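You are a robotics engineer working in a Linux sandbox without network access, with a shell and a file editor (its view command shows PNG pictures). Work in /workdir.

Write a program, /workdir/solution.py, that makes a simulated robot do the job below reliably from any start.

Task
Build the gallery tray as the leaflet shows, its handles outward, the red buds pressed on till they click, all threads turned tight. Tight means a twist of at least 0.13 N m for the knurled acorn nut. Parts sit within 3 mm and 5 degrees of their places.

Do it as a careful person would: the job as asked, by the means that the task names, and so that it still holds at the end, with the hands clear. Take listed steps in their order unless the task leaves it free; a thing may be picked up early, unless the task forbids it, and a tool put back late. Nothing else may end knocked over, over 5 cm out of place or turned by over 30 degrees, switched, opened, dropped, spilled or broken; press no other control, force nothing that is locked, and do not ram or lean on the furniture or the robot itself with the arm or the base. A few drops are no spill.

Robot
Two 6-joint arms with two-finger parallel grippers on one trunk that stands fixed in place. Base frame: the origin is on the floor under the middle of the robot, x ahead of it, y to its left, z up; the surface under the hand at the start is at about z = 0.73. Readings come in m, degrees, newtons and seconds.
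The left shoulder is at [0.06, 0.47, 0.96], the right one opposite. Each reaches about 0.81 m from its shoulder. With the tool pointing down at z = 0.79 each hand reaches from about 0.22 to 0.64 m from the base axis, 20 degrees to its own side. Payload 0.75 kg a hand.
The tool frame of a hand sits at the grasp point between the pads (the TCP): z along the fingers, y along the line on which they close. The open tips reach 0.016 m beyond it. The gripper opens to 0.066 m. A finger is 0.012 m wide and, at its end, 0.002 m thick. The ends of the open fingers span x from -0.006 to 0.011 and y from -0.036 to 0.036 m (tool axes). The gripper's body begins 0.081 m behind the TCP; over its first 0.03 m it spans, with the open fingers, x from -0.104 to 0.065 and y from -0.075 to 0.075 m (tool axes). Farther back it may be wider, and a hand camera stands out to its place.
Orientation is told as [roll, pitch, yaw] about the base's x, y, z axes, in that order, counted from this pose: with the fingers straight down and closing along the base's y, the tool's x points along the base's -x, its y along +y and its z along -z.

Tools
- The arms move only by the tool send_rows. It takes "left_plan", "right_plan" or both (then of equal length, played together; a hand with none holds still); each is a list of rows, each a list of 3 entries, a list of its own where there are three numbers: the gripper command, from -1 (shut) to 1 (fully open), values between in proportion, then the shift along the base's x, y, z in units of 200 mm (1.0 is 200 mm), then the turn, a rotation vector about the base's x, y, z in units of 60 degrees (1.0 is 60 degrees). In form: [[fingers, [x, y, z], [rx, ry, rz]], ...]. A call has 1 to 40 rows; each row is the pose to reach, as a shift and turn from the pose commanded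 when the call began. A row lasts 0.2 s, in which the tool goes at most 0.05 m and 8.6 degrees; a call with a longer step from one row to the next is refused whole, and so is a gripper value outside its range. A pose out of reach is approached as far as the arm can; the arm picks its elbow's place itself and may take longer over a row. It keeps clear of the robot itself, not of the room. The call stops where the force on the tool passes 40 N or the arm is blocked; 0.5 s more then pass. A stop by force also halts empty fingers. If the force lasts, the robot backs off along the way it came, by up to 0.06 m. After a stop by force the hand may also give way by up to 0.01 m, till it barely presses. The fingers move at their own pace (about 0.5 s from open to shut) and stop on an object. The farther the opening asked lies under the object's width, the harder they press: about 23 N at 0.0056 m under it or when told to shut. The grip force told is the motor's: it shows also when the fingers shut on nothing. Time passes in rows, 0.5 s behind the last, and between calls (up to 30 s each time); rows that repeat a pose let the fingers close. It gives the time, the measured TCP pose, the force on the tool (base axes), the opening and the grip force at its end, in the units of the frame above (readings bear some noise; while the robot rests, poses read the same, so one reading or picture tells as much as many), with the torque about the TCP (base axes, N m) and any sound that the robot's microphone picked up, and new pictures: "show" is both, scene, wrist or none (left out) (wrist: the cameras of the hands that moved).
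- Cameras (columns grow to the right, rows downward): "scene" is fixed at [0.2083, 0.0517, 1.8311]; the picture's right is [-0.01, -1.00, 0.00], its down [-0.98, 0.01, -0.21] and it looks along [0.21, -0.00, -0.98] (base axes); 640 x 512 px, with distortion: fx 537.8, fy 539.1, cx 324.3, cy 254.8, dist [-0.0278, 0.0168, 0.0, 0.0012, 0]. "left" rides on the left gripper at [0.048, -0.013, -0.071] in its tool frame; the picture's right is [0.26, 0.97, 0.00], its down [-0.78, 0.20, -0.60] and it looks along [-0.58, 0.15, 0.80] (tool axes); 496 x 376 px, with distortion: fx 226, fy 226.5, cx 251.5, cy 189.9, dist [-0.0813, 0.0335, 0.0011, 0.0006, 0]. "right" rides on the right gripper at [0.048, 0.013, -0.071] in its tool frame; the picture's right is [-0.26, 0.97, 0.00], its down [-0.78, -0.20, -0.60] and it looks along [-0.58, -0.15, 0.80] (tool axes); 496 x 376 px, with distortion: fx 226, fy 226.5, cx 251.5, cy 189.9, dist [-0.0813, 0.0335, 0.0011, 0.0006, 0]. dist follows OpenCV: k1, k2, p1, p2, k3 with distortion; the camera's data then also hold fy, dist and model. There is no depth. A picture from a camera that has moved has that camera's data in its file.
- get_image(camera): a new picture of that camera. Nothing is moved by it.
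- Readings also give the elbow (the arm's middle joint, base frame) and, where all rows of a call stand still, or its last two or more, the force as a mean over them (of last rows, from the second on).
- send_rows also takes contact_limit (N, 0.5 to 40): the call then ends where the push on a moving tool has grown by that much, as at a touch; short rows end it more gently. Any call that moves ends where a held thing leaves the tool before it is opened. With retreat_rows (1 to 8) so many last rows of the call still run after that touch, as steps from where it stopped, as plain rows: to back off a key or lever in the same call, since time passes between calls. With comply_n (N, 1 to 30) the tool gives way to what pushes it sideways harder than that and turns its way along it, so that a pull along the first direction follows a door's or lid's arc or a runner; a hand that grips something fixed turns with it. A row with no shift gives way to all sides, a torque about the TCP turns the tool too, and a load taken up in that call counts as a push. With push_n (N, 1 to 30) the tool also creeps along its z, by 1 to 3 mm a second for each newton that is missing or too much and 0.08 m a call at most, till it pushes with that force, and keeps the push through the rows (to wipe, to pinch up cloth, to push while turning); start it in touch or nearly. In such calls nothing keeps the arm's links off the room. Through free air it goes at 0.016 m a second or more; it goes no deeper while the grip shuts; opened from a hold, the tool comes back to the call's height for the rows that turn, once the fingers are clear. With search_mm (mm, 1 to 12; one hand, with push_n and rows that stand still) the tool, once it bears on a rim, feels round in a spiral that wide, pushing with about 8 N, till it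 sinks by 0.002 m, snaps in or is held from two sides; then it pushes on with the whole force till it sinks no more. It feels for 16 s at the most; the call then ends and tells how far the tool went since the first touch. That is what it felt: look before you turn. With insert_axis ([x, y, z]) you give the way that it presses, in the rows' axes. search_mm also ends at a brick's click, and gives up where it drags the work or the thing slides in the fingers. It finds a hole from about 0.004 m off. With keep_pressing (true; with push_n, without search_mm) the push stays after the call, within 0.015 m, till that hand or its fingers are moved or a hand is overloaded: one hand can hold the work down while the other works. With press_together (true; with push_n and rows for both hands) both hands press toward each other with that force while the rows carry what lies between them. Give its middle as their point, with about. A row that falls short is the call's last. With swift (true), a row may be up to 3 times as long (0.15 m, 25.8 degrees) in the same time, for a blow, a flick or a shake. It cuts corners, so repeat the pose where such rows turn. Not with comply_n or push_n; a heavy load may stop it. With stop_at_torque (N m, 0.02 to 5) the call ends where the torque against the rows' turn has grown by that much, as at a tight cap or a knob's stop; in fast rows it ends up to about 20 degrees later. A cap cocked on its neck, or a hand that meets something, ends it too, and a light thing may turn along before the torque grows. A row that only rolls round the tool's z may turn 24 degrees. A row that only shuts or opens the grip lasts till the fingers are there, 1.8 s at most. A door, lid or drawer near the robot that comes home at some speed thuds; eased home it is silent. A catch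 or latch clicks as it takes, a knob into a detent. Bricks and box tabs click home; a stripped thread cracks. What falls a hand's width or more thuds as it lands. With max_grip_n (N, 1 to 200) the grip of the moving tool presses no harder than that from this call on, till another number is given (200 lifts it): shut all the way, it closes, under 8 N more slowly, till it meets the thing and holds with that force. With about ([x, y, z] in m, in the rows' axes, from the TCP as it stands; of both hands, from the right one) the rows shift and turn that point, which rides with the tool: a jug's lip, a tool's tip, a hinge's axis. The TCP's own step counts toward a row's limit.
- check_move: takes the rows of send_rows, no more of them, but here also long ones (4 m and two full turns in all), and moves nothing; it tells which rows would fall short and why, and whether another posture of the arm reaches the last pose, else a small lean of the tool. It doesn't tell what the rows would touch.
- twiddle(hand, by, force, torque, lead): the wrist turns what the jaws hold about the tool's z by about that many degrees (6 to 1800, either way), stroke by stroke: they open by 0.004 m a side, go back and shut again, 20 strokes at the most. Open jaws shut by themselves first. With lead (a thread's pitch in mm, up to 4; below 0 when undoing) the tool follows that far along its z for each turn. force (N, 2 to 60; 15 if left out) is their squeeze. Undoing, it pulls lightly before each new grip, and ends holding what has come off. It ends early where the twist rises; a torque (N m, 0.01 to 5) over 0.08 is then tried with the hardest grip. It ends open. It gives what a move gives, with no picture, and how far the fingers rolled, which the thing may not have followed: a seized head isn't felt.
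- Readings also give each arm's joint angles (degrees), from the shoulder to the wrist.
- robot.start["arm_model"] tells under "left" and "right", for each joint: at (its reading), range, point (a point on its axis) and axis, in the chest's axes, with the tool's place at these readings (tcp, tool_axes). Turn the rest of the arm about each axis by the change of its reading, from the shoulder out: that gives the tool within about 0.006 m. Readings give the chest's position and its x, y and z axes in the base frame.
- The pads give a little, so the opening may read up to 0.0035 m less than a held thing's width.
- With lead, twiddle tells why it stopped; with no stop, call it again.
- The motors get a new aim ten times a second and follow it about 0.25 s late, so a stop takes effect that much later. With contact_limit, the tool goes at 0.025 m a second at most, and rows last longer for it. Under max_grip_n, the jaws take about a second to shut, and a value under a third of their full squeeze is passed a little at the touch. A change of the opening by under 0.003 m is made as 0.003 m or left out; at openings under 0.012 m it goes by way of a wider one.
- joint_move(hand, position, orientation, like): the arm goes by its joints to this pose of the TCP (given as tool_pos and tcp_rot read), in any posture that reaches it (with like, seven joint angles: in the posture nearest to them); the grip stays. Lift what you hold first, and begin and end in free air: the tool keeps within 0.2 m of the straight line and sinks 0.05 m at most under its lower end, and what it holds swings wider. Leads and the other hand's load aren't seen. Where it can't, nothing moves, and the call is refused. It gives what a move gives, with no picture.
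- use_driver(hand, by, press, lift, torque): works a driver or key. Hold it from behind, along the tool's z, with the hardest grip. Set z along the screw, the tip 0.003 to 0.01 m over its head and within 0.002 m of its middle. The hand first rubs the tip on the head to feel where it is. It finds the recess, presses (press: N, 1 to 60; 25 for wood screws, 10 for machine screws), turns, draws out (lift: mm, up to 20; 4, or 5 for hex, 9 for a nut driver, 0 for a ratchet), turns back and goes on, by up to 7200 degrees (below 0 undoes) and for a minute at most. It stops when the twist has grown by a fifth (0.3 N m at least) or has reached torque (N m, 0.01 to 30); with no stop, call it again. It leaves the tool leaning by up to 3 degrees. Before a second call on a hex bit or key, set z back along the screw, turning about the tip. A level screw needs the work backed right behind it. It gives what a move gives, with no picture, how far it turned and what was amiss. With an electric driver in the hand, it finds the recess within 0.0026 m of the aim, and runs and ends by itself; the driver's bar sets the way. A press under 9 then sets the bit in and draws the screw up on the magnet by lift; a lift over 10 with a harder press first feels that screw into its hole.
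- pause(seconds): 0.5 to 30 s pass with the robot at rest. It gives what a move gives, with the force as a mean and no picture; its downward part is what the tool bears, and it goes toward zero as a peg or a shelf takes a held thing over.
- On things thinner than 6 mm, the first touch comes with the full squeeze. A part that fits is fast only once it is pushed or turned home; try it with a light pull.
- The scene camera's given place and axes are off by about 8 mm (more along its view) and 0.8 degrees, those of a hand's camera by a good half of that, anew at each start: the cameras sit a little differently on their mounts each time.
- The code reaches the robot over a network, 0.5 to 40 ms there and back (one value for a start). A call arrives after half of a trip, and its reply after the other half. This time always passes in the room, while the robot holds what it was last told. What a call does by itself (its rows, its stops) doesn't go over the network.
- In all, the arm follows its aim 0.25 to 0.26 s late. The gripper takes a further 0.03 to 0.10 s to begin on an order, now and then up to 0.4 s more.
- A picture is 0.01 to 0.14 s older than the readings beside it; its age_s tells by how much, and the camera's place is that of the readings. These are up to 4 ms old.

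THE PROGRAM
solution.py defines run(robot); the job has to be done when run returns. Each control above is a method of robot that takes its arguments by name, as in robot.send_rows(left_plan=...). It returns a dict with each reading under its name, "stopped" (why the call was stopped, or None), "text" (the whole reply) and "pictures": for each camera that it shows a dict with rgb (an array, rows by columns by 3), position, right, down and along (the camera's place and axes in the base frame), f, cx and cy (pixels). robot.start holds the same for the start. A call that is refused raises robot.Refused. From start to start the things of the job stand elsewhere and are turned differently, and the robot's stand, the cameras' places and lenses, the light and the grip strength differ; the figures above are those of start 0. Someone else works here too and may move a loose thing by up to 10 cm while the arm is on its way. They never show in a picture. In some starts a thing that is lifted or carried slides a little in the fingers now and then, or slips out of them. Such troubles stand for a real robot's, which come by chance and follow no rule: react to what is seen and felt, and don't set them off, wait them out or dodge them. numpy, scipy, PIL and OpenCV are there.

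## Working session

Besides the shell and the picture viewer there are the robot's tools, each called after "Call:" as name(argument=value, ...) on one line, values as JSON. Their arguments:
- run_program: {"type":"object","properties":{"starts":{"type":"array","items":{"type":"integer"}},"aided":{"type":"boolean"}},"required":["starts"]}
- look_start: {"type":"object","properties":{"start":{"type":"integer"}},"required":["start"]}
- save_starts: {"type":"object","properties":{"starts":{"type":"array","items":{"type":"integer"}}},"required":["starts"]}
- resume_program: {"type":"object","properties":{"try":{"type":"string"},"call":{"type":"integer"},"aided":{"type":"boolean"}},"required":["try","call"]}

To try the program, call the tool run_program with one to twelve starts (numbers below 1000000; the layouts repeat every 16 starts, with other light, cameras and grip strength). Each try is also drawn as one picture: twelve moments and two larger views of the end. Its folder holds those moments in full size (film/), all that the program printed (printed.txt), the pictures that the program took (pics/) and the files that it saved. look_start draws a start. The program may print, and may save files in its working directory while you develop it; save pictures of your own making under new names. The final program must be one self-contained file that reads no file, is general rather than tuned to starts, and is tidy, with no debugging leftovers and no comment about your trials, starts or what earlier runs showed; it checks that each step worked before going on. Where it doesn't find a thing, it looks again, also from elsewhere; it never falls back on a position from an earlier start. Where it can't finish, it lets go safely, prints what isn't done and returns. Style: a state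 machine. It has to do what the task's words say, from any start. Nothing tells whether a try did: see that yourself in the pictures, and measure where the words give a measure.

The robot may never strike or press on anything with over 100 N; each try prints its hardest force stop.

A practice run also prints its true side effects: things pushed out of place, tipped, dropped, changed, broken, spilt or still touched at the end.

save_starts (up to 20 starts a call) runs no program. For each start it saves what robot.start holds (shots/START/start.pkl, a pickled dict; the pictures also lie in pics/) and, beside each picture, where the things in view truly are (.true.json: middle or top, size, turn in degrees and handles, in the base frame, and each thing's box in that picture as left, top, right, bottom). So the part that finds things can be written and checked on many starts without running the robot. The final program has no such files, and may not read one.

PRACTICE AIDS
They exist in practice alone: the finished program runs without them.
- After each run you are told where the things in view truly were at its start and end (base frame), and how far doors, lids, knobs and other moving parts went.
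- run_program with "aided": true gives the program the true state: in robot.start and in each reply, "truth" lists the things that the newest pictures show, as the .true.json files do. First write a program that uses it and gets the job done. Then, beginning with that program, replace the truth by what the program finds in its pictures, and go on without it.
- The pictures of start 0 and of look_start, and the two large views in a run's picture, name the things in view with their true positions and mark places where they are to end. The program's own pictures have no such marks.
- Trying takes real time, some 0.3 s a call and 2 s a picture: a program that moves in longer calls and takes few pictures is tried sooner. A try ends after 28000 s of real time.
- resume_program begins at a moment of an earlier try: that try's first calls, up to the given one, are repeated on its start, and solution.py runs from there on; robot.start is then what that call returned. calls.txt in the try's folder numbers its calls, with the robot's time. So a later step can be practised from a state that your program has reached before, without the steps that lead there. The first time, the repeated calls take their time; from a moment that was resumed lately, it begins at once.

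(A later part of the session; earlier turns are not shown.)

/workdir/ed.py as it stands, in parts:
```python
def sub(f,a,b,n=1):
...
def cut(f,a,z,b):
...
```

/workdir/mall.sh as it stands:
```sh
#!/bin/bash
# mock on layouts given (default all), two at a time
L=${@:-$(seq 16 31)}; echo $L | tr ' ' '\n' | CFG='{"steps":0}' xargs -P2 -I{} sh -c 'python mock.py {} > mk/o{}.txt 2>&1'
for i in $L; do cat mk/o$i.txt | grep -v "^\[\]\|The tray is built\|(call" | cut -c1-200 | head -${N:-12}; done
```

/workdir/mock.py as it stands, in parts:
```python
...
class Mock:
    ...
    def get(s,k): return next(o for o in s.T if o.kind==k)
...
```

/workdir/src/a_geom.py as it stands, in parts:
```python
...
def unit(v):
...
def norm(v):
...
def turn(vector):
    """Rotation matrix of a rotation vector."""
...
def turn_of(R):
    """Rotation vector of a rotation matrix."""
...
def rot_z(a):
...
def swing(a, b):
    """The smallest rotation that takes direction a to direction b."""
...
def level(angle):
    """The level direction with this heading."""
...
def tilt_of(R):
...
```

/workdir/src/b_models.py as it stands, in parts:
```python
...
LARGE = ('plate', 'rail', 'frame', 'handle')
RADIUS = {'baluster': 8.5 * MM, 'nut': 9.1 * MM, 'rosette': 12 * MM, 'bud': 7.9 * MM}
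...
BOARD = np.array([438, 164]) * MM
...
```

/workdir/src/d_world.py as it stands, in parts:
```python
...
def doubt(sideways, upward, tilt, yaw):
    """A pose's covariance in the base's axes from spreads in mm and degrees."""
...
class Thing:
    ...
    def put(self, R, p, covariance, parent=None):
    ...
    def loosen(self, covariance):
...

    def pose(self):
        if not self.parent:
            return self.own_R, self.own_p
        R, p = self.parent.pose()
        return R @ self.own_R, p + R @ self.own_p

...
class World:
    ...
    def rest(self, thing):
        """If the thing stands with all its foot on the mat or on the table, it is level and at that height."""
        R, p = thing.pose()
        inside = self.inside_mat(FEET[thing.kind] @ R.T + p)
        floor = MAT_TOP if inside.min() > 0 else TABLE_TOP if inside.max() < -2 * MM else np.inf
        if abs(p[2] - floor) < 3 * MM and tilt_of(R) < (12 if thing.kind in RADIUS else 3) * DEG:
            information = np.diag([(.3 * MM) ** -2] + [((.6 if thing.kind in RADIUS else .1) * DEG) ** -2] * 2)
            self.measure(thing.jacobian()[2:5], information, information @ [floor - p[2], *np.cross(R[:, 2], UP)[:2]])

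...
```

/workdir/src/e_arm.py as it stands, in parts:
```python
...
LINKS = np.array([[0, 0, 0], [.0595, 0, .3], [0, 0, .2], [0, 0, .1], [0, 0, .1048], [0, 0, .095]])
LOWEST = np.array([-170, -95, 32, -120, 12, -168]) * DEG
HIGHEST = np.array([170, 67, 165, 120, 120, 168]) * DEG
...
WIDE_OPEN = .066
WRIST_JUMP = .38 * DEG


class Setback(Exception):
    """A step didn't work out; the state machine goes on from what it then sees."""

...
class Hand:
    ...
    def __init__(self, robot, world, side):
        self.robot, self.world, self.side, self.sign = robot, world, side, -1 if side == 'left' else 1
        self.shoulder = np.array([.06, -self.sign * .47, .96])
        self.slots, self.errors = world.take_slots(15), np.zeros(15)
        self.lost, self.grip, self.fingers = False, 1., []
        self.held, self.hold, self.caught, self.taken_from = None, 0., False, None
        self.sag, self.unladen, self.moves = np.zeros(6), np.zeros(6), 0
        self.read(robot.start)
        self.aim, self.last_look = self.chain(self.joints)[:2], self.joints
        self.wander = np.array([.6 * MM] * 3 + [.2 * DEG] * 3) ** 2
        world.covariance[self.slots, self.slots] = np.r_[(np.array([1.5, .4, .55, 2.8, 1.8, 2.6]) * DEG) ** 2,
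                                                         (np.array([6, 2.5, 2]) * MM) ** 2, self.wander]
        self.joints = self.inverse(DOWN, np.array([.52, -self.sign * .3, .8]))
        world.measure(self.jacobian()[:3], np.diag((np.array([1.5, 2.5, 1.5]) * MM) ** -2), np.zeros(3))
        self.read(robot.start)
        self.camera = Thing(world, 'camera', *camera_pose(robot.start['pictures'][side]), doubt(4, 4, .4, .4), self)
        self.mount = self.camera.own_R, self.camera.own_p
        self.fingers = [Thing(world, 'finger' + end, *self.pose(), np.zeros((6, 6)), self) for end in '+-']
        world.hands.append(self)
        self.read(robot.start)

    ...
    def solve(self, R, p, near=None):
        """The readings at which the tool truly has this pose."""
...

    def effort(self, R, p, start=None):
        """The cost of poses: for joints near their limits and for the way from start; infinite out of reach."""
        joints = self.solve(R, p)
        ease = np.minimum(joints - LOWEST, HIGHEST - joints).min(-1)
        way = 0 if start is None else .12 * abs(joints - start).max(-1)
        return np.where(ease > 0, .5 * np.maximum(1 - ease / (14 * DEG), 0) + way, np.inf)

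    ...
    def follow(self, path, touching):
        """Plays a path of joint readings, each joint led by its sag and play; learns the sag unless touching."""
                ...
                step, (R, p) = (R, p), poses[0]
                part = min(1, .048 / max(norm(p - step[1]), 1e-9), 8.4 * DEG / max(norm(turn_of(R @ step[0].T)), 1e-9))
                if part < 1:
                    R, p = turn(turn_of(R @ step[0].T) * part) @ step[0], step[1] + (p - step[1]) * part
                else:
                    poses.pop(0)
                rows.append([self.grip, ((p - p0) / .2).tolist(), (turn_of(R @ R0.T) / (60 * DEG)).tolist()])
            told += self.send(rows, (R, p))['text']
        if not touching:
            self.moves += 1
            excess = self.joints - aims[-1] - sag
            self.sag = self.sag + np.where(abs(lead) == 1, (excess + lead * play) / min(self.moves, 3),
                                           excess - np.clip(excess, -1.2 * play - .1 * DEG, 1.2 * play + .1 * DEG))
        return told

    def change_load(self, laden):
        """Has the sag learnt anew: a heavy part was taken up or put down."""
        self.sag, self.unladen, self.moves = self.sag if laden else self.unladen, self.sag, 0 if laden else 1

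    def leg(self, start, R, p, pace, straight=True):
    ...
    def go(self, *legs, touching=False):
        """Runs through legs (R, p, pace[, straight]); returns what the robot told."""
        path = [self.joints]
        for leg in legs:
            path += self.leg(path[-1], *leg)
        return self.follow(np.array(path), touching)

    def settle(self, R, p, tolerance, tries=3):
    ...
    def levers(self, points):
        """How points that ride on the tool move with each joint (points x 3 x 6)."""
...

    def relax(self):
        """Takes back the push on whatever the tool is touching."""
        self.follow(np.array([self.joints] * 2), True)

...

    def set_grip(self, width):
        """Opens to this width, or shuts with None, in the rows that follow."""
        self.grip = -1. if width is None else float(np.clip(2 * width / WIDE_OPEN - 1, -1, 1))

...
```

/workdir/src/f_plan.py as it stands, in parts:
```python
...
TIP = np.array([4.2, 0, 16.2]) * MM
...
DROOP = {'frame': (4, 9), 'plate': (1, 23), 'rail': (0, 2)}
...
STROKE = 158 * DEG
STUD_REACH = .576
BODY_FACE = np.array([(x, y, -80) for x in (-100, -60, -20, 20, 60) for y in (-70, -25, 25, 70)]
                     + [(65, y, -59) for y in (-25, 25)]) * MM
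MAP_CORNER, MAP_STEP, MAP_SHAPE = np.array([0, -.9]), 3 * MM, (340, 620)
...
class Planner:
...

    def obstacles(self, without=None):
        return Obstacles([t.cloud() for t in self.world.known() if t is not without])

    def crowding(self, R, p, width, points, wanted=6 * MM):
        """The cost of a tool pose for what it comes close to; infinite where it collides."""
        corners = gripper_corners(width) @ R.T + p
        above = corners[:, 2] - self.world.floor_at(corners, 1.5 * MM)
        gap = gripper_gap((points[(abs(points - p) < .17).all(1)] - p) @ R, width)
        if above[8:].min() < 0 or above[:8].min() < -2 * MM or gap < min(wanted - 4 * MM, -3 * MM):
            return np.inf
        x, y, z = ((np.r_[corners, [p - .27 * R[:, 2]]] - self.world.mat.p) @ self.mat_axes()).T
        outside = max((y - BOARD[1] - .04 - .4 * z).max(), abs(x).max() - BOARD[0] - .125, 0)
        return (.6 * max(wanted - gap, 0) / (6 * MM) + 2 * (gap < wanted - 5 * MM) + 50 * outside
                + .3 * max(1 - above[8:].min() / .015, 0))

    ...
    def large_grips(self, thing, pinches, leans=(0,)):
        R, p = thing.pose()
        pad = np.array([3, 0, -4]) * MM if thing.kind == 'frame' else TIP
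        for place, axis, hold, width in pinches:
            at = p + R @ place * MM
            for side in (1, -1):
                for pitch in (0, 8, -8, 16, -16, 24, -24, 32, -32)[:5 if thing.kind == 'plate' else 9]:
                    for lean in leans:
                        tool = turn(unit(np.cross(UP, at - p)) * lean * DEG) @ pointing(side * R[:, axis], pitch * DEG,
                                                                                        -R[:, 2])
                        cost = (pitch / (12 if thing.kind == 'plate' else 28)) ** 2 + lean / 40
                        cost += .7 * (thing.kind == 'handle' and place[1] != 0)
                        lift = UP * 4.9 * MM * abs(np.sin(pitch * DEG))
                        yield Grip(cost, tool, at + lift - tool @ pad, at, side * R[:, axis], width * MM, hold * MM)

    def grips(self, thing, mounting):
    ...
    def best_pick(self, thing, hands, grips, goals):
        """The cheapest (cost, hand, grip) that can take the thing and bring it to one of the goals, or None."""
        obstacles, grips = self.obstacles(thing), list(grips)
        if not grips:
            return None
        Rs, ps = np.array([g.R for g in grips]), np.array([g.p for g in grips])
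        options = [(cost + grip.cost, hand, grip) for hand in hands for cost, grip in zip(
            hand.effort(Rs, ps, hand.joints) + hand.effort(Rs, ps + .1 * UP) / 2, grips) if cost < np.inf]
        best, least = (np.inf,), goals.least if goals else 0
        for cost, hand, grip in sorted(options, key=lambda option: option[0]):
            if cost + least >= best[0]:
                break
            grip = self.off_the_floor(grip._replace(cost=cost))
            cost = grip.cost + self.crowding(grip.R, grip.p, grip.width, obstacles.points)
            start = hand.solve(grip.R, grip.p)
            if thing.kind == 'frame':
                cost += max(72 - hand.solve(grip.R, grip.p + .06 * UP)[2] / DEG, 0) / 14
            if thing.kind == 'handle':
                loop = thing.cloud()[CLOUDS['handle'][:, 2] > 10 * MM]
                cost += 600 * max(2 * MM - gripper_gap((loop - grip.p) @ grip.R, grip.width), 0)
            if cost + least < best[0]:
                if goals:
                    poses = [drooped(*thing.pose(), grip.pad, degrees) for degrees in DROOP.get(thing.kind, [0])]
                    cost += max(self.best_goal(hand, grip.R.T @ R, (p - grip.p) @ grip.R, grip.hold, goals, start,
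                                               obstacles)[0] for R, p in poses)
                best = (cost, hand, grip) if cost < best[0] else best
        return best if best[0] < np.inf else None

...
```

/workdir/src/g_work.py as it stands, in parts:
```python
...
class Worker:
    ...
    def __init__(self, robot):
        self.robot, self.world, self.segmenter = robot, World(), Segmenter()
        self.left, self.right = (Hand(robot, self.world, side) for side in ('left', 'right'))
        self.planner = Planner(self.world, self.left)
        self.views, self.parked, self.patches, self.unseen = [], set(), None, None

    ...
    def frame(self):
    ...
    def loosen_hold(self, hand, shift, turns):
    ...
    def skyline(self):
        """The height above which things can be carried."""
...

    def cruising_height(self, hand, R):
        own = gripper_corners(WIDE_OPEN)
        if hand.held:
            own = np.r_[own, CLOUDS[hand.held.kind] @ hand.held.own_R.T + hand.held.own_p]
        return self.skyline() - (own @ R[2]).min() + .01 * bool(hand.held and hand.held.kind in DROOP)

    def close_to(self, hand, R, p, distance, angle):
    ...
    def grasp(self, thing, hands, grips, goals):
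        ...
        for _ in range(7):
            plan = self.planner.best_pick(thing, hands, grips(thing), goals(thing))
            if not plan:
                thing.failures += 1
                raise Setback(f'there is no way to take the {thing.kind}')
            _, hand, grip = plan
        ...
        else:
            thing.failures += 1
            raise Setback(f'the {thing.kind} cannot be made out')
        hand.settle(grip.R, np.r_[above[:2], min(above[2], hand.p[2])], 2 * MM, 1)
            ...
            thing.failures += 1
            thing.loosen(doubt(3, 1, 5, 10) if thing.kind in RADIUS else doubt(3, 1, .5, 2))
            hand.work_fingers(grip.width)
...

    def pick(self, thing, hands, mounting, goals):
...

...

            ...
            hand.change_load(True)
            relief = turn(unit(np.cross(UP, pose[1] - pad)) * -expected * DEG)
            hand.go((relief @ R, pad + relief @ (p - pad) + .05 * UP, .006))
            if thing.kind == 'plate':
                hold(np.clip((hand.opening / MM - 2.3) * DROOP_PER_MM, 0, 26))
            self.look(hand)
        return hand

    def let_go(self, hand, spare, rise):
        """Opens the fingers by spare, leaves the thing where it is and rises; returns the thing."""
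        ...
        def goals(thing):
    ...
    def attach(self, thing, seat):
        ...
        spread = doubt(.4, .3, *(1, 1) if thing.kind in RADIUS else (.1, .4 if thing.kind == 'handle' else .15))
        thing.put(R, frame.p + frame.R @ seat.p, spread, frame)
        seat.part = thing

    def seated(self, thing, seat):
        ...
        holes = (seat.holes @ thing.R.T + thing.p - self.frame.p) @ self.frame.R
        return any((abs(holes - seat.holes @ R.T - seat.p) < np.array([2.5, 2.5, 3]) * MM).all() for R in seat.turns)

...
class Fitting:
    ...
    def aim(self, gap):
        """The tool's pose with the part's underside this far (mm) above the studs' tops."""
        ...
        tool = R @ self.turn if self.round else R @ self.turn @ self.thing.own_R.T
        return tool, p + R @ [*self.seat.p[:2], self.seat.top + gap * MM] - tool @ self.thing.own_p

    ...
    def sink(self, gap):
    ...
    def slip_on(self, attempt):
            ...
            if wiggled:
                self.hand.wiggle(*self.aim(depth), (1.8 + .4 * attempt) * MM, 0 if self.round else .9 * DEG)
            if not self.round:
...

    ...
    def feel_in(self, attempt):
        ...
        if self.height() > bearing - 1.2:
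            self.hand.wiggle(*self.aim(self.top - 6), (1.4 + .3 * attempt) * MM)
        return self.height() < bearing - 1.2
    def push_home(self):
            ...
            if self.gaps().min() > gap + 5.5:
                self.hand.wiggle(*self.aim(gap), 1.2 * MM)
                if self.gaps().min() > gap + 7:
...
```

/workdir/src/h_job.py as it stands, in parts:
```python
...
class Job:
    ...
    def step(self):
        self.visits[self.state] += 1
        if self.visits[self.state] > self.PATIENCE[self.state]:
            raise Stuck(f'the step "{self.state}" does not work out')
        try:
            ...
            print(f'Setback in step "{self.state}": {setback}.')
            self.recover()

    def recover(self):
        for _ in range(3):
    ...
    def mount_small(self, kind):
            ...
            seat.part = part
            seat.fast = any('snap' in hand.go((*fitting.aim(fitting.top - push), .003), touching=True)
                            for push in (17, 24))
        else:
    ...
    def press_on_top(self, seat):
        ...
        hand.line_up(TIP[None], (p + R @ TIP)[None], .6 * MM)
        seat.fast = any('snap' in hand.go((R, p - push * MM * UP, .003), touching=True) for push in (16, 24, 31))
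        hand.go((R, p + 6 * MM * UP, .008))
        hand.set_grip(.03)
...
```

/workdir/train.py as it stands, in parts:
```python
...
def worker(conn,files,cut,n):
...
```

```bash
cd /workdir; cp -r src src.bak1; cat > e1.py <<'EOF'
from ed import *
# 1 body guard
sub('A',"WRIST_JUMP = .38 * DEG\n","""WRIST_JUMP = .38 * DEG
YIELDING = np.array([1, 1, 1, 3, 3, 3])
# Points of the gripper (tool axes), each with the least x at which the robot lets it come near its trunk.
GUARDED = np.array([(0, 45, -86, 225), (0, -45, -86, 225), (31, 0, -85, 225), (0, 0, -139, 255), (0, 0, 0, 243)]) * MM
""")
cut('A',"    def effort(self","    def pose(self):",'''    def room_from_trunk(self, joints):
        """For a stack of readings, how far the gripper stays from where the robot won't let it go."""
        R, p = np.eye(3), self.shoulder
        for angles, axis, link in zip(joints.T, 'zyyzyz', LINKS):
            R = R @ Rotation.from_rotvec(np.outer(angles, (0, 0, self.sign) if axis == 'z' else (0, 1, 0))).as_matrix()
            p = p + R @ link
        x, _, z = (p[:, None] + GUARDED[:, :3] @ R.transpose(0, 2, 1)).T
        return (x.T + .55 * np.maximum(z.T - .866, 0) - GUARDED[:, 3]).min(1)

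    def effort(self, R, p, start=None):
        """The cost of poses: for joints near their limits, for nearness to the trunk and for the way from start."""
        joints = self.solve(R, p)
        ease = np.array(np.minimum(joints - LOWEST, HIGHEST - joints).min(-1) / (14 * DEG))
        near = (ease > 0) & (p[..., 0] + .14 * np.minimum(-R[..., 0, 2], 0) < .32)
        if near.any():
            ease[near] = np.minimum(ease[near], self.room_from_trunk(joints[near]) / (15 * MM))
        way = 0 if start is None else .12 * abs(joints - start).max(-1)
        return np.where(ease > 0, .5 * np.maximum(1 - ease, 0) + way, np.inf)

''')
# 2 sag
cut('A',"        if not touching:\n            self.moves += 1","        return told\n\n    def change_load",'''        excess, most = self.joints - aims[-1] - sag, (5 if self.laden else 1.2) * DEG
        if not touching and (abs(excess + lead * play) < most + play).all():
            self.moves += 1
            change = np.where(abs(lead) == 1, (excess + lead * play) / min(self.moves, 3),
                              excess - np.clip(excess, -1.2 * play - .1 * DEG, 1.2 * play + .1 * DEG))
            self.sag = np.clip(self.sag + change, -.8 * most, .8 * most)
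''')
sub('A',"self.sag, self.unladen, self.moves = np.zeros(6), np.zeros(6), 0","self.sag, self.unladen, self.laden, self.moves = np.zeros(6), np.zeros(6), False, 0")
sub('A',"""        self.sag, self.unladen, self.moves = self.sag if laden else self.unladen, self.sag, 0 if laden else 1
""","""        if laden != self.laden:
            self.sag, self.unladen = self.sag if laden else self.unladen, self.sag
        self.laden, self.moves = laden, int(not laden)
""")
sub('A',"""        return self.follow(np.array(path), touching)
""","""        told = self.follow(np.array(path), touching)
        if not touching and norm(self.p - legs[-1][1]) > (.045 if self.laden else .025):
            raise Setback('the arm fell short of its aim')
        return told
""")
# 3 pushing
cut('A',"    def relax(self):","    def set_grip(",'''    def pushing(self, depth):
        """The change of the joints' aims that presses straight down, as if to go deeper by so much."""
        lever = self.levers(self.p[None])[0, 2]
        return -depth * YIELDING * lever / (lever @ (YIELDING * lever))

    def press(self, depth, pace=3 * MM):
        """Presses on what the tool touches; returns what the robot told."""
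        parts = np.r_[np.linspace(0, 1, int(depth / pace) + 2), 1]
        return self.follow(self.joints + np.outer(parts, self.pushing(depth)), True)

    def relax(self):
        """Takes back the push on whatever the tool is touching."""
        self.follow(np.array([self.joints] * 2), True)

    def wiggle(self, R, p, radius, depth, yaw=0.):
        """Pressing down, feels round p at the present height in a growing spiral; turns to and fro by up to yaw."""
        path, push, p = [self.joints], self.pushing(depth), np.r_[p[:2], self.p[2]]
        for row in range(1, 25):
            part, angle = min(row / 18, 1), row * 2 * np.pi / 9
            turned = rot_z(yaw * part * np.sin(.6 * angle)) @ R
            path.append(self.solve(turned, p + radius * part * level(angle), path[0]) + push)
        self.follow(np.array(path + [self.solve(R, p, path[0]) + push] * 2), True)

''')
sub('G',"self.hand.wiggle(*self.aim(depth), (1.8 + .4 * attempt) * MM, 0 if self.round else .9 * DEG)","self.hand.wiggle(*self.aim(0), (2.6 + .5 * attempt) * MM, 7 * MM, 0 if self.round else .9 * DEG)")
sub('G',"self.hand.wiggle(*self.aim(self.top - 6), (1.4 + .3 * attempt) * MM)","self.hand.wiggle(*self.aim(0), (2.2 + .4 * attempt) * MM, 5 * MM)")
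sub('G',"self.hand.wiggle(*self.aim(gap), 1.2 * MM)","self.hand.wiggle(*self.aim(gap), 1.8 * MM, 7 * MM)")
sub('J',"""            seat.fast = any('snap' in hand.go((*fitting.aim(fitting.top - push), .003), touching=True)
                            for push in (17, 24))""","""            seat.fast = any('snap' in hand.press(push * MM) for push in (14, 20))""")
sub('J',"""        seat.fast = any('snap' in hand.go((R, p - push * MM * UP, .003), touching=True) for push in (16, 24, 31))
""","""        hand.sink(p[2] - 6 * MM)
        seat.fast = any('snap' in hand.press(push * MM) for push in (14, 22, 30))
""")
# 4 wall
sub('P',"""        outside = max((y - BOARD[1] - .04 - .4 * z).max(), abs(x).max() - BOARD[0] - .125, 0)
""","""        outside = max((y - BOARD[1] - .04 - .4 * z).max(), 2.4 * (abs(x).max() - BOARD[0] - .115), 0)
""")
# 5 handle
sub('P',"cost += .7 * (thing.kind == 'handle' and place[1] != 0)","cost += 1.8 * (thing.kind == 'handle' and place[1] != 0)")
sub('G',"""        return self.skyline() - (own @ R[2]).min() + .01 * bool(hand.held and hand.held.kind in DROOP)
""","""        depth = -(own @ R[2]).min()
        if hand.held and hand.held.kind == 'handle' and norm(hand.held.own_p - TIP) > .025:
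            depth = .1
        return self.skyline() + depth + .01 * hand.laden
""")
sub('G','''    def cruising_height(self, hand, R):
''','''    def cruising_height(self, hand, R):
        """The tool's height for passing over everything; a handle that is held by its end may swing down."""
''')
# 6 haul
sub('G',"""            relief = turn(unit(np.cross(UP, pose[1] - pad)) * -expected * DEG)
            hand.go((relief @ R, pad + relief @ (p - pad) + .05 * UP, .006))
""","""            relief = turn(unit(np.cross(UP, pose[1] - pad)) * -expected * DEG)
            R, p = relief @ R, pad + relief @ (p - pad)
            nearer = self.planner.haul(hand, pose[1]) * (thing.kind == 'frame')
            if nearer.any():
                hand.go((R, p + .02 * UP, .006), (R, p + nearer + .032 * UP, .005), touching=True)
                self.loosen_hold(hand, .5, (2, 2, 6))
            hand.go((R, p + nearer + .05 * UP, .006))
""")
sub('P',"""    def obstacles(self, without=None):""",'''    def haul(self, hand, p):
        """The shift toward its shoulder after which an arm has the strength to lift the frame from p."""
        way = (hand.shoulder - p) * [1, 1, 0]
        return unit(way) * max(norm(way) - LIFTING_REACH, 0)

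    def obstacles(self, without=None):''')
sub('P',"STUD_REACH = .576\n","STUD_REACH = .576\nLIFTING_REACH = .615\n")
sub('P',"""                cost += max(72 - hand.solve(grip.R, grip.p + .06 * UP)[2] / DEG, 0) / 14
""","""                cost += max(72 - hand.solve(grip.R, grip.p + .06 * UP)[2] / DEG, 0) / 14
                cost += 10 * norm(self.haul(hand, thing.p))
""")
# 7 rest
sub('W',"""        if abs(p[2] - floor) < 3 * MM and tilt_of(R) < (12 if thing.kind in RADIUS else 3) * DEG:
""","""        height, tilt = {'baluster': (5, 26), 'nut': (5, 28), 'bud': (5, 28), 'rosette': (3, 12)}.get(thing.kind, (3, 3))
        if abs(p[2] - floor) < height * MM and tilt_of(R) < tilt * DEG:
""")
# 8 seated
sub('G',"< np.array([2.5, 2.5, 3]) * MM).all()","< np.array([6, 6, 5]) * MM).all()")
sub('G',"""        thing.put(R, frame.p + frame.R @ seat.p, spread, frame)
        seat.part = thing
""","""        if thing.kind in LARGE:
            frame.loosen(doubt(norm((frame.p + frame.R @ seat.p - thing.p)[:2]) / MM, 0, 0, .3))
        thing.put(R, frame.p + frame.R @ seat.p, spread, frame)
        seat.part = thing
""")
# 9 tilt
sub('G',"""        return tool, p + R @ [*self.seat.p[:2]""","""        if self.seat.kind in ('baluster', 'rosette'):
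            axis = tool @ self.thing.own_R[:, 2]
            tool = turn(.7 * turn_of(swing(axis, R[:, 2] * np.sign(axis[2])))) @ tool
        return tool, p + R @ [*self.seat.p[:2]""")
# 10 failures
sub('P',"""        options = [(cost + grip.cost, hand, grip) for hand in hands for cost, grip in zip(
            hand.effort(Rs, ps, hand.joints) + hand.effort(Rs, ps + .1 * UP) / 2, grips) if cost < np.inf]
""","""        variety = np.random.default_rng(thing.failures).random(len(grips)) * .4 * thing.failures
        options = [(cost + grip.cost, hand, grip) for hand in hands for cost, grip in zip(
            hand.effort(Rs, ps, hand.joints) + hand.effort(Rs, ps + .1 * UP) / 2 + variety, grips) if cost < np.inf]
""")
sub('G',"""            plan = self.planner.best_pick(thing, hands, grips(thing), goals(thing))
            if not plan:
                thing.failures += 1
""","""            self.subject, plan = thing, self.planner.best_pick(thing, hands, grips(thing), goals(thing))
            if not plan:
""")
sub('G',"""            thing.failures += 1
            raise Setback(f'the {thing.kind} cannot be made out')""","""            raise Setback(f'the {thing.kind} cannot be made out')""")
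sub('G',"""            thing.failures += 1
            thing.loosen(doubt(3, 1, 5, 10)""","""            thing.loosen(doubt(3, 1, 5, 10)""")
sub('G',"self.views, self.parked, self.patches, self.unseen = [], set(), None, None","self.views, self.parked, self.patches, self.unseen, self.subject = [], set(), None, None, None")
sub('J',"""        self.visits[self.state] += 1
""","""        self.visits[self.state] += 1
        self.worker.subject = None
""")
sub('J',"""            self.recover()

    def recover""","""            if self.worker.subject:
                self.worker.subject.failures += 1
            self.recover()

    def recover""")
EOF
python e1.py && python build.py && sed -n 1,200p mock.py | cut -c1-260; tail -2 v/w3.log
```

```text
430826 v/w2.pkl
"""kinematic stand-in for the simulator"""
import dev,core,sys,os,pickle,types
from dev import *
from scipy.spatial import cKDTree
MOUNT={s:(camera_pose(dict(right=[.26*g,.97,0],down=[-.78,.2*g,-.6],along=[-.58,.15*g,.8],position=[0,0,0]))[0],np.array([.048,-.013*g,-.071])) for s,g in(('left',1),('right',-1))}
class Seg:
    def __call__(s,rgb):
        L=rgb[...,0];o=np.zeros((188,248,23),'f4')
        for c in np.unique(L): o[...,c]=9*cv2.GaussianBlur(cv2.resize((L==c).astype('f4'),(248,188),interpolation=cv2.INTER_AREA),(0,0),.4)
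        return o-np.arange(23,dtype='f4')*1e-4
core.Segmenter=Seg
class Obj:
    def __init__(s,kind,R,p): s.kind,s.R,s.p,s.by,s.on,s.turned,s.snap=kind,R,p,None,None,0,False
    def cloud(s): return CLOUDS[s.kind]@s.R.T+s.p
class Arm:
    chain,inverse=Hand.chain,Hand.inverse
class Mock:
    Refused=type('Refused',(Exception,),{})
    def __init__(s,n,seed=0):
        s.rng=np.random.default_rng(seed);O=pickle.load(open('/workdir/v/off.pkl','rb'));s.T=[Obj(*x) for x in pickle.load(open('/workdir/v/lay.pkl','rb'))[n]];s.A={};s.t=0;s.told=set();s.heard='';s.weak=(n+seed)%3/2
        for h,g in(('left',-1),('right',1)):
            a=s.A[h]=Arm();a.side,a.sign,a.shoulder=h,g,np.array([.06,-g*.47,.96]);a.off,a.he=O[16+(n+seed)%16,h];a.cmd=DOWN,np.array([.35,-g*.16,1.]);a.q=a.inverse(*a.cmd);a.op=.066;a.held=None;a.tw=0
        s.start=dict(s.reply(),pictures={h:s.picture(h) for h in s.A})
    def dump(s): return s.T,s.A,s.t
    def true(s,a): R,p=a.chain(a.q+a.off[:6])[:2];return R,p+a.off[6:]
    def reply(s,stop=None):
        r=dict(t=s.t,stopped=stop,text=s.heard);s.heard=''
        for h,a in s.A.items():
            R,p=a.chain(a.q)[:2];r.update({h+'_tool_pos':p.round(4),h+'_tcp_rot':Rotation.from_matrix(R@DOWN).as_euler('xyz',degrees=True).round(1),h+'_force':[0,0,0],h+'_wrist_torque':-R[:,2]*a.tw,h+'_opening':a.op,h+'_joint angles':np.insert(a.q/DEG,2,0).rou
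        return r
    def picture(s,h):
        a=s.A[h];R,p=a.chain(a.q)[:2];Rc,pc=R@MOUNT[h][0],p+R@MOUNT[h][1];pic=dict(position=pc,right=Rc[:,0],down=Rc[:,1],along=Rc[:,2],f=226.,fy=226.5,cx=251.5,cy=189.9,dist=np.array([-.0813,.0335,.0011,.0006,0]))
        if not hasattr(s,'rays'):
            v=types.SimpleNamespace(focal=[226,226.5],centre=[251.5,189.9],lens=pic['dist'],R=np.eye(3));y,x=np.mgrid[:376,:496];s.rays=View.rays(v,np.c_[x.ravel(),y.ravel()])
        R,p=s.true(a);M=[(o.kind,o.R,o.p) for o in s.T]+[('finger+',R,p+R[:,1]*a.op/2),('finger-',R,p-R[:,1]*a.op/2)]
        L=cast(M,p+R@a.he[1],s.rays@(R@a.he[0]).T)[1].reshape(376,496).astype('u1');return dict(pic,rgb=np.dstack([L,L*11,L*50]))
    def get_image(s,camera):
        s.t+=.3;return dict(pictures={camera:s.picture(camera)},truth=[dict(name=NAME[o.kind],centre=o.p+o.R@((CLOUDS[o.kind].min(0)+CLOUDS[o.kind].max(0))/2),tilt=tilt_of(o.R)/DEG) for o in s.T[1:]])
    def joint_move(s,hand,position,orientation,like):
        a=s.A[hand];a.cmd=Rotation.from_euler('xyz',orientation,degrees=True).as_matrix()@DOWN,np.array(position);a.q=a.inverse(*a.cmd);return s.reply()
    def get(s,k): return next(o for o in s.T if o.kind==k)
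    def say(s,key,*a):
        if key not in s.told: s.told.add(key);dev.PX.log('MOCK',*a);print('  MOCK',dev.PX.n,*a)
    def floor(s,p): m=s.T[0];return np.where((abs((p-m.p)@m.R)[...,:2]<BOARD).all(-1),.74,.73)
    def stack(s,k):
        return 22+sum({'plate':2.2,'baluster':29.9,'rail':8,'handle':8,'rosette':8}.get(o.kind,0) for o in s.T if o.on is not None and k in o.on and not o.by)
    def studs(s,o):
        F=s.get('frame');H={'plate':STUDS,'rail':STUDS,'handle':[(0,45),(0,-45)]}.get(o.kind,[(0,0)]);H=np.c_[H,np.zeros(len(H))]*MM
        if o.kind in('baluster','rosette') and o.R[2,2]<0: H[:,2]=HEIGHT[o.kind]
        h=(H@o.R.T+o.p-F.p)@F.R/MM;d=np.linalg.norm(h[:,None,:2]-np.array(STUDS),axis=2);return d.argmin(1),d.min(1),h[:,2]
    def block(s,a):
        """how far the held thing must be raised"""
        o=a.held
        if o.kind!='frame':
            k,d,z=s.studs(o);top=np.where(k<4,78,75.6)
            if o.on is None and d.max()<(8 if o.kind in RADIUS else 12):
                if (z>top-.1).all(): return 0
                if d.max()>1.1: return (top-z).max()*MM
                o.on=set(k);dev.PX.log('MOCK on',d.round(2))
            if o.on is not None:
                if (z>top+1).all(): o.on=None;return 0
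                low=max(s.stack(j) for j in k)
                if o.kind=='nut': low=76-min(o.turned/360,6)
                if o.kind=='bud' and not o.snap:
                    if z[0]<top[0]-14: o.snap=True;s.heard='heard: snap'
                    else: low=top[0]-3
                return max((low-z).max(),0)*MM
        c=o.cloud();return max((s.floor(c)-c[:,2]).max()-.0005,0)
    def carry(s,a):
        o=a.held;R,p=s.true(a);old=o.R,o.p;o.R,o.p=R@o.own[0],p+R@o.own[1]
        if o.kind in DROOP and o.droop<(full:=np.interp(s.weak,[0,1],DROOP[o.kind])*DEG):
            pad=p+R@TIP;want=np.clip((pad[2]-o.z0)/.15,0,full)
            if want>o.droop: S=turn(unit(np.cross(UP,o.p-pad))*(want-o.droop));o.droop=want;o.R,o.p=S@o.R,pad+S@(o.p-pad);o.own=R.T@o.R,(o.p-p)@R
            if o.kind=='plate': a.op=.0023+o.droop/DEG/5.6e3
    def fingers(s,a,g):
        want=(g+1)/2*.066;R,p=s.true(a)
        if a.held and want>a.op:
            o=a.held;a.held=o.by=None;F=s.get('frame')
            if o.on is not None:
                k,d,z=s.studs(o);on=o.on;o.on=None;low=max(s.stack(j) for j in k);o.on=on
                if o.kind in('nut','bud'): low=z[0]
                if z.min()-low>6: s.say((id(o),'fall'),o.kind,'slides down',z.min()-low)
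                if o.kind in RADIUS: o.R,o.p=F.R,F.p+F.R@[*STUDS[k[0]],low]*MM
                else: o.R=F.R if F.R[:,0]@o.R[:,0]>0 else F.R@rot_z(np.pi);o.p=F.p+F.R@[*np.mean([STUDS[j] for j in k],0),low]*MM
            elif not o.pinned:
                c=o.cloud();gap=(c[:,2]-s.floor(c)).min();mid=o.p+o.R[:,2]*HEIGHT.get(o.kind,0)/2;t=tilt_of(o.R)/DEG
                if gap>.006: s.say((id(o),'drop',dev.PX.n),o.kind,'DROPPED',gap)
                if o.kind in RADIUS and 35<t<145: z=unit(o.R[:,2]*[1,1,0]);o.R=swing(o.R[:,2],z)@o.R;o.p=np.r_[mid[:2],s.floor(mid)+RADIUS[o.kind]]-z*HEIGHT[o.kind]/2
                elif o.kind in RADIUS: o.R,o.p=np.eye(3),np.r_[mid[:2],s.floor(mid)]
                else: o.R=rot_z(heading(o.R[:,0]));o.p=np.r_[o.p[:2],s.floor(o.p)]
        if not a.held and want<a.op:
            for o in s.T[1:][::-1]:
                c=(o.cloud()-p)@R
                if o.kind=='plate': c=c[CLOUDS['plate'][:,2]>.003]
                c=c[(abs(c[:,0]-.004)<.008)&(abs(c[:,2]-.003)<.013)&(abs(c[:,1])<a.op/2)]
                if len(c) and np.ptp(c[:,1])>max(want,.0015):
                    a.held,o.by,a.op=o,a.side,np.ptp(c[:,1])-.0003*(o.kind!='plate');o.pinned=o.on is not None;o.droop,o.z0=0,(p+R@TIP)[2]
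                    if not o.pinned: o.p=o.p-R[:,1]*(c[:,1].min()+c[:,1].max())/2
                    o.own=R.T@o.R,(o.p-p)@R;return
        if not a.held: a.op=want
    def send_rows(s,stop_at_torque=None,**k):
        (h,rows),=k.items();a=s.A[h[:-5]];R0,p0=a.cmd;stop=None
        if not 1<=len(rows)<=40: raise s.Refused('rows')
        P=[a.cmd]+[(turn(np.array(r[2])*60*DEG)@R0,p0+np.array(r[1])*.2) for r in rows]
        for (Ra,pa),(Rb,pb) in zip(P,P[1:]):
            w=turn_of(Ra.T@Rb)
            if norm(pa-pb)>.05 or norm(w)>(24 if norm(w[:2])<1e-3 and norm(pa-pb)<1e-5 else 8.6)*DEG: raise s.Refused(f'step {norm(pa-pb)} {w/DEG}')
        for r,(R,p) in zip(rows,P[1:]):
            s.t+=.2;a.cmd=R,p;s.fingers(a,r[0]);q=a.inverse(R,p);q[5]+=2*np.pi*np.round((a.q[5]-q[5])/2/np.pi)
            if np.isnan(q).any() or (q<LOWEST-11*DEG).any() or (q>HIGHEST+2.5*DEG).any(): s.say(('lim',dev.PX.n),'joint limit',q/DEG)
            if abs(q-a.q).max()>30*DEG: s.say(('jump',dev.PX.n),'joint jump',(q-a.q)/DEG,a.q/DEG)
            a.sag=np.array([0,.15,-.1,0,.1,0])*DEG;sag,play=Hand.slackness(a,q);play*=.92;q=q+sag;old=s.true(a);q6=a.q[5];a.q=np.clip(a.q,q-play,q+play);o=a.held;a.tw=.1*np.sign(q6-a.q[5])
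            if o and o.kind=='nut' and o.on is not None:
                o.turned+=(q6-a.q[5])/DEG;a.tw+=np.clip((o.turned-2160)*.009,0,.27)
                if o.pinned: F=s.get('frame');o.p=o.p+UP*((76-min(o.turned/360,6))*MM+F.p[2]-o.p[2])
                if stop_at_torque and a.tw>.1+stop_at_torque: stop='torque';a.cmd=a.chain(a.q)[:2];break
            if o and o.pinned and o.kind=='plate':
                R1,p1=s.true(a);S=rot_z(turn_of(R1@old[0].T)[2])
                for x in(o,s.get('frame')): x.R,x.p=S@x.R,(p1+S@(x.p-old[1]))*[1,1,0]+x.p[2]*UP
            elif o and not o.pinned:
                s.carry(a);up=s.block(a)
                if up>0: R1,p1=a.chain(a.q)[:2];q6=a.q[5];a.q=a.inverse(R1,p1+up*UP);a.q[5]=q6;s.carry(a)
            R1,p1=s.true(a);C=gripper_corners(a.op)@R1.T+p1
            if (C[:,2]-s.floor(C)).min()<-.002: s.say(('floor',dev.PX.n),'hand in floor',(C[:,2]-s.floor(C)).min())
            b=s.A['left' if a.side=='right' else 'right'];R2,p2=s.true(b)
            if norm(p1-R1[:,2]*.1-p2+R2[:,2]*.1)<.2: s.say(('arms',dev.PX.n),'hands close',norm(p1-R1[:,2]*.1-p2+R2[:,2]*.1))
            for x in s.T[1:]:
                if x is o or norm(x.p-p1)>.35: continue
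                c=x.cloud()[CLOUDS[x.kind][:,2]>.003*(x.kind=='plate')-1e-6];g=gripper_gap((c-p1)@R1,a.op)
                if g<-.001 and not(o and o.on is not None and x.kind=='frame' and g>(-.015 if o.kind=='plate' else -.003)): s.say(('hit',id(x),dev.PX.n),a.side,'hits',x.kind,round(g*1e3,1))
                if x.kind=='bud' and x.on is not None and not x.snap and g<-.004: x.snap=True;s.heard='heard: snap'
                if o and o.on is None and x.kind!='frame' and norm(x.p-o.p)<.3 and cKDTree(c).query(o.cloud(),distance_upper_bound=.0008)[0].min()<1: s.say(('hit2',id(x),dev.PX.n),o.kind,'touches',x.kind)
        s.t+=.5;return s.reply(stop)
if __name__=='__main__':
    cfg=json.loads(os.environ.get('CFG','{}'));cfg.setdefault('snap',0);cfg.setdefault('setbacks',6)
    for a in sys.argv[1:]:
        n=int(a);os.makedirs(f'/workdir/mk/{n}',exist_ok=True);os.chdir(f'/workdir/mk/{n}');print('#',n,flush=True);m=Mock(n%16+16,n//32)
        if cfg.get('resume'): m.T,m.A,m.t=pickle.load(open(cfg['resume'],'rb'))[1]
        else: os.system('rm -rf ck snap')
        dev.run(m,cfg);print([o.kind for o in m.T[2:] if o.on is None or o.kind=='nut' and o.turned<2175 or o.kind=='bud' and not o.snap],flush=True)
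530 0.05 [0.6238 0.7705]
1003 0.1 [0.6411 0.7647]
```

```bash
cd /workdir; cat train.py | cut -c1-240; grep -h "^state" runs/032_start*/printed.txt; ./mall.sh 23 29; tail -2 v/w3.log
```

```text
import os;os.environ['OMP_NUM_THREADS']=os.environ['OPENBLAS_NUM_THREADS']='1'
import numpy as np,cv2,glob,pickle,sys,time,scipy.sparse as sp,multiprocessing as mp
from numpy.lib.stride_tricks import as_strided
cv2.setNumThreads(0);NC=23;S=160;CH=(24,40,56,72);DN=(1,1,1,3);UPN=(1,2,2)
def cols(x,k,st):
    pad=(k-st)//2
    if pad: x=np.pad(x,((pad,pad),(pad,pad),(0,0)))
    h,w,c=x.shape;h=(h-k)//st+1;w=(w-k)//st+1;s=x.strides
    return as_strided(x,(h,w,k,k*c),(s[0]*st,s[1]*st,s[0],s[2])).reshape(h*w,-1),h,w
def shapes():
    L=[(4,3,CH[0])]
    for l,c in enumerate(CH): L+=[(2,CH[l-1],c)]*(l>0)+[(3,c,c)]*DN[l]
    for l in(2,1,0): L+=[(1,CH[l+1],CH[l])]+[(3,CH[l],CH[l])]*UPN[l]
    return L+[(1,CH[0],32),(1,32,NC)]
SH=shapes()
def net(Wt,img,loss=None):
    it=iter(range(len(SH)));G=[None]*len(SH);tape=[]
    def conv(x,relu=True):
        i=next(it);k,ci,co=SH[i];W=Wt[i];st=2 if k%2==0 else 1;C,h,w=cols(np.maximum(x,0) if relu else x,k,st);y=C@W[:-1];y+=W[-1]
        def back(d):
            d2=d.reshape(-1,co);G[i]=np.vstack([C.T@d2,np.ones(len(d2),'f4')@d2])
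            if not relu: return
            if k==3: e=(cols(d,3,1)[0]@W[:-1].reshape(9,ci,co)[::-1].transpose(0,2,1).reshape(-1,ci)).reshape(x.shape)
            else: e=(d2@W[:-1].T).reshape(h,w,k,k*ci).transpose(0,2,1,3).reshape(x.shape)
            e*=x>0;return e
        if loss: tape.append(back)
        return y.reshape(h,w,co)
    x=conv(img,False);sk=[]
    for l in range(4):
        if l: x=conv(x)
        for _ in range(DN[l]): x=x+conv(x)
        sk.append(x)
    for l in(2,1,0):
        x=conv(x).repeat(2,0).repeat(2,1)+sk[l]
        for _ in range(UPN[l]): x=x+conv(x)
    y=conv(conv(x))
    if not loss: return y
    val,d=loss(y);d=tape.pop()(d);d=tape.pop()(d);ds=[]
    for l in(0,1,2):
        for _ in range(UPN[l]): d=d+tape.pop()(d)
        ds.append(d);d=tape.pop()(d[::2,::2]+d[1::2,::2]+d[::2,1::2]+d[1::2,1::2])
    for l in(3,2,1,0):
        if l<3: d=d+ds[l]
        for _ in range(DN[l]): d=d+tape.pop()(d)
        d=tape.pop()(d)
    return val,G
def infer(Wt,rgb): return net(Wt,np.pad(rgb,((0,8),(0,0),(0,0)),'edge').astype('f4')/64-1.7)[:188]
GROUPS=[(13,14),(15,16),(17,18,19),(20,21),(10,11,12)]
def index(files):
    C=[[] for g in GROUPS]
    for f in files:
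        a=np.load(f);L=a[...,3]
        for g,out in zip(GROUPS,C):
            m=np.isin(L,g);m|=(L==22)&(cv2.dilate(m.astype('u1'),np.ones((15,15)))>0);n,cc,st,_=cv2.connectedComponentsWithStats(m.astype('u1'))
            for i in range(1,n):
                x,y,w,h,ar=st[i]
                if ar<330 or x<3 or y<3 or x+w>493 or y+h>373: continue
                mm=(cc[y-3:y+h+3,x-3:x+w+3]==i).astype('u1');p=a[y-3:y+h+3,x-3:x+w+3]
                if np.isin(p[...,3][cv2.dilate(mm,np.ones((5,5)))>mm],(0,2)).mean()>.97: out.append((p.copy(),mm))
    return C
def crop(rng,files,cut):
    a=np.load(files[rng.integers(len(files))]);L=a[...,3].copy();im=a[...,:3].copy();u=rng.random()
    pick=(L>12)&(L<22) if u<.45 else (L==5) if u<.55 else (L>2)&(L<255)&(L!=6) if u<.85 else L<255
    k=np.flatnonzero(pick[::2,::2]);k=k[rng.integers(len(k))] if len(k) else rng.integers(188*248);c=np.array([k%248,k//248])*2.+rng.uniform(-50,50,2)
    z=np.exp(rng.uniform(-.3,.5)) if rng.random()<.6 else 1.;c=np.clip(c,60/z,[496-60/z,376-60/z])
    if rng.random()<PASTE:
        for _ in range(rng.integers(1,5)):
            C=cut[rng.choice(5,p=[.3,.2,.22,.18,.1])];p,m=C[rng.integers(len(C))];s=np.exp(rng.uniform(-.2,.45));A=cv2.getRotationMatrix2D((m.shape[1]/2,m.shape[0]/2),rng.uniform(0,360),s);r=int(max(m.shape)*s*.72)+1
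            at=(c+rng.uniform(-65,65,2)/z).astype(int);x0,y0=np.clip(at-r,0,[495,375]);x1,y1=np.clip(at+r,[x0+1,y0+1],[496,376]);A[:,2]+=at-[x0,y0]-np.array(m.shape[::-1])/2;sz=(x1-x0,y1-y0)
            al=cv2.warpAffine(m.astype('f4'),A,sz);sl=np.s_[y0:y1,x0:x1]
            if rng.random()<.6: al*=(L[sl]!=1)&(L[sl]!=255)
            near=cv2.distanceTransformWithLabels(1-m,2,3,labelType=cv2.DIST_LABEL_PIXEL)[1];pl=p[...,3][m>0][near-1];L[sl]=np.where(al>.5,cv2.warpAffine(pl,A,sz,flags=0,borderMode=1),L[sl])
            al=cv2.GaussianBlur(al,(0,0),rng.uniform(.4,.8))[...,None];im[sl]=im[sl]*(1-al)+np.minimum(cv2.warpAffine(p[...,:3].copy(),A,sz,flags=2,borderMode=1)*rng.uniform(.7,1.15),255)*al
    A=cv2.getRotationMatrix2D(tuple(c),rng.uniform(0,360) if rng.random()<.5 else rng.normal()*8,z);A[:,2]+=S/2-.5-c
    if rng.random()<.5: A[0]*=-1;A[0,2]+=S-1
    x=cv2.warpAffine(im,A,(S,S),flags=cv2.INTER_CUBIC,borderMode=cv2.BORDER_REPLICATE).astype('f4')/255
    if rng.random()<.3: x=cv2.GaussianBlur(x,(0,0),rng.uniform(.4,1.))
    g=x@np.full((3,1),1/3,'f4');x=g+(x-g)*np.float32(np.exp(rng.normal()*.13));x=cv2.pow(np.maximum(x,0),float(np.exp(rng.normal()*.12)))*np.exp(rng.normal()*.18+rng.normal(size=3)*.05).astype('f4')
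    if rng.random()<.05: x*=np.float32(np.exp(rng.uniform(.3,.85)))
    x+=rng.standard_normal((S,S,3),'f4')*np.float32(rng.random()**2*.025);x=np.clip(x,0,1)*np.float32(255/64)-np.float32(1.7)
    r=int(S*.72/z);x0,y0=np.maximum(c.astype(int)-r,0);Ls=L[y0:int(c[1])+r,x0:int(c[0])+r];K=np.ones((7,7),'u1');Lp=np.where((Ls==255),0,Ls).astype('u1');hi=cv2.dilate(Lp,K)
    w=(1+(hi!=cv2.erode(Lp,K))*(3+4*(hi>2))+3*((hi>9)|(hi==5)))*(Ls!=255);k=np.flatnonzero(rng.random(w.shape,'f4')<w*(.035*z*z))
    uv=np.c_[k%w.shape[1]+x0,k//w.shape[1]+y0]@A[:,:2].T+A[:,2];q=(uv-.5)/2;ok=((q>=0)&(q<S/2-1)).all(1);q=q[ok];t=Ls.ravel()[k[ok]];i=q.astype(int);f=(q-i).astype('f4');n=len(t);b=i[:,1]*(S//2)+i[:,0]
    B=sp.csr_matrix((np.c_[(1-f[:,0])*(1-f[:,1]),f[:,0]*(1-f[:,1]),(1-f[:,0])*f[:,1],f[:,0]*f[:,1]].ravel(),np.c_[b,b+1,b+S//2,b+S//2+1].ravel(),np.arange(n+1)*4),(n,(S//2)**2))
    def loss(y):
        l=B@y.reshape(-1,NC);l-=l.max(1,keepdims=True);p=np.exp(np.maximum(l,-30));p/=p.sum(1,keepdims=True);pt=p[np.arange(n),t].copy();p[np.arange(n),t]-=1
        p*=(pt/(pt+ROB))[:,None]/2500;return np.array([-np.log(pt+1e-3).sum(),n,(pt>.5).sum()]),np.ascontiguousarray(B.T@p).reshape(y.shape)
    return x,loss
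def ns(G):
    X=G/(np.linalg.norm(G)+1e-9);T=X.shape[0]>X.shape[1];X=X.T if T else X
    for _ in range(5): A=X@X.T;X=3.4445*X+(-4.775*A+2.0315*A@A)@X
    return X.T if T else X
def grads(rng,W,files,cut,n):
    tot=0;Gs=None
    for _ in range(n):
        x,loss=crop(rng,files,cut);v,G=net(W,x,loss);tot=tot+v;Gs=G if Gs is None else [a+b for a,b in zip(Gs,G)]
    return tot,Gs
def worker(conn,files,cut,n):
    global ROB
    rng=np.random.default_rng()
    while True: W,ROB=conn.recv();conn.send(grads(rng,W,files,cut,n))
if __name__=='__main__':
    out,mins,lr,procs,PASTE=sys.argv[1],float(sys.argv[2]),float(sys.argv[3]),int(sys.argv[4]),float(sys.argv[5]);rng=np.random.default_rng();files=sorted(glob.glob('ds/*.npy'));cut=index(files[::1+len(files)//1500]);print(len(files),[len(c
    W=pickle.load(open(sys.argv[6],'rb')) if len(sys.argv)>6 else [np.vstack([rng.normal(size=(k*k*a,b))*(.7 if k==3 else 1.2)/np.sqrt(k*k*a),np.zeros(b)]).astype('f4') for k,a,b in SH];N=12//procs;conn=None;warm=len(sys.argv)>6
    if procs>1: conn,c2=mp.Pipe();mp.Process(target=worker,args=(c2,files,cut,N),daemon=True).start()
    m=[0*w for w in W];v=[0*w+1e-12 for w in W];t0=time.time();step=0;acc=0;last=0
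    while (f:=(time.time()-t0)/60/mins)<1:
        step+=1;ROB=np.float32(.004 if f>.15 or warm else 1e-20)
        if conn: conn.send((W,ROB))
        tot,G=grads(rng,W,files,cut,N)
        if conn: t2,G2=conn.recv();tot=tot+t2;G=[a+b for a,b in zip(G,G2)]
        acc=acc+tot;e=lr*min(step/50,1,(1-f)/.7+.01);gn=np.sqrt(sum((g*g).sum() for g in G));avg=gn if step==1 else .98*avg+.02*min(gn,2*avg);sc=min(1,1.5*avg/gn)
        for i,(w,g) in enumerate(zip(W,G)):
            g=g*np.float32(sc);m[i]=.9*m[i]+.1*g;v[i]=.99*v[i]+.01*g*g;u=m[i]/(np.sqrt(v[i]/(1-.99**step))+1e-9)*.4
            if i<len(W)-1: u[:-1]=ns(.9*m[i][:-1]+.1*g[:-1])
            w*=np.float32(1-e*.01);w-=np.float32(e)*u
        if f>last+.05: last=f;print(step,round(f,2),(acc[[0,2]]/acc[1]).round(4),flush=True);acc=0;pickle.dump(W,open(out,'wb'))
    pickle.dump(W,open(out,'wb'));print('done',step)
state baluster calls 389 sim 667s real 1190s cpu 38s setbacks 3
state nut calls 748 sim 998s real 2656s cpu 77s setbacks 9
state nut calls 677 sim 1065s real 2277s cpu 83s setbacks 9
state plate calls 286 sim 502s real 1000s cpu 37s setbacks 9
state plate calls 243 sim 521s real 829s cpu 69s setbacks 2
state baluster calls 508 sim 706s real 1871s cpu 53s setbacks 9
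# 23
Giving up: the step "make_room" does not work out.
Not done: 1 x plate, 6 x baluster, 1 x rail, 2 x handle, 4 x nut, 2 x rosette, 2 x bud
state make_room calls 317 sim 319s real 61s cpu 31s setbacks 1
['plate', 'baluster', 'baluster', 'baluster', 'baluster', 'baluster', 'baluster', 'rail', 'handle', 'handle', 'rosette', 'rosette', 'nut', 'nut', 'nut', 'bud', 'bud', 'nut']
# 29
  MOCK 58 left hits frame -1.7
  MOCK 68 left hits frame -7.6
  MOCK 69 left hits frame -2.4
  MOCK 281 hand in floor -0.006985922785094134
  MOCK 435 left hits handle -1.3
  MOCK 436 left hits handle -1.4
  MOCK 437 left hits handle -1.2
  MOCK 498 left hits handle -1.6
  MOCK 499 left hits handle -1.5
  MOCK 558 left hits handle -1.8
  MOCK 559 left hits handle -1.7
1539 0.15 [0.6373 0.7646]
1812 0.2 [0.624  0.7692]
```

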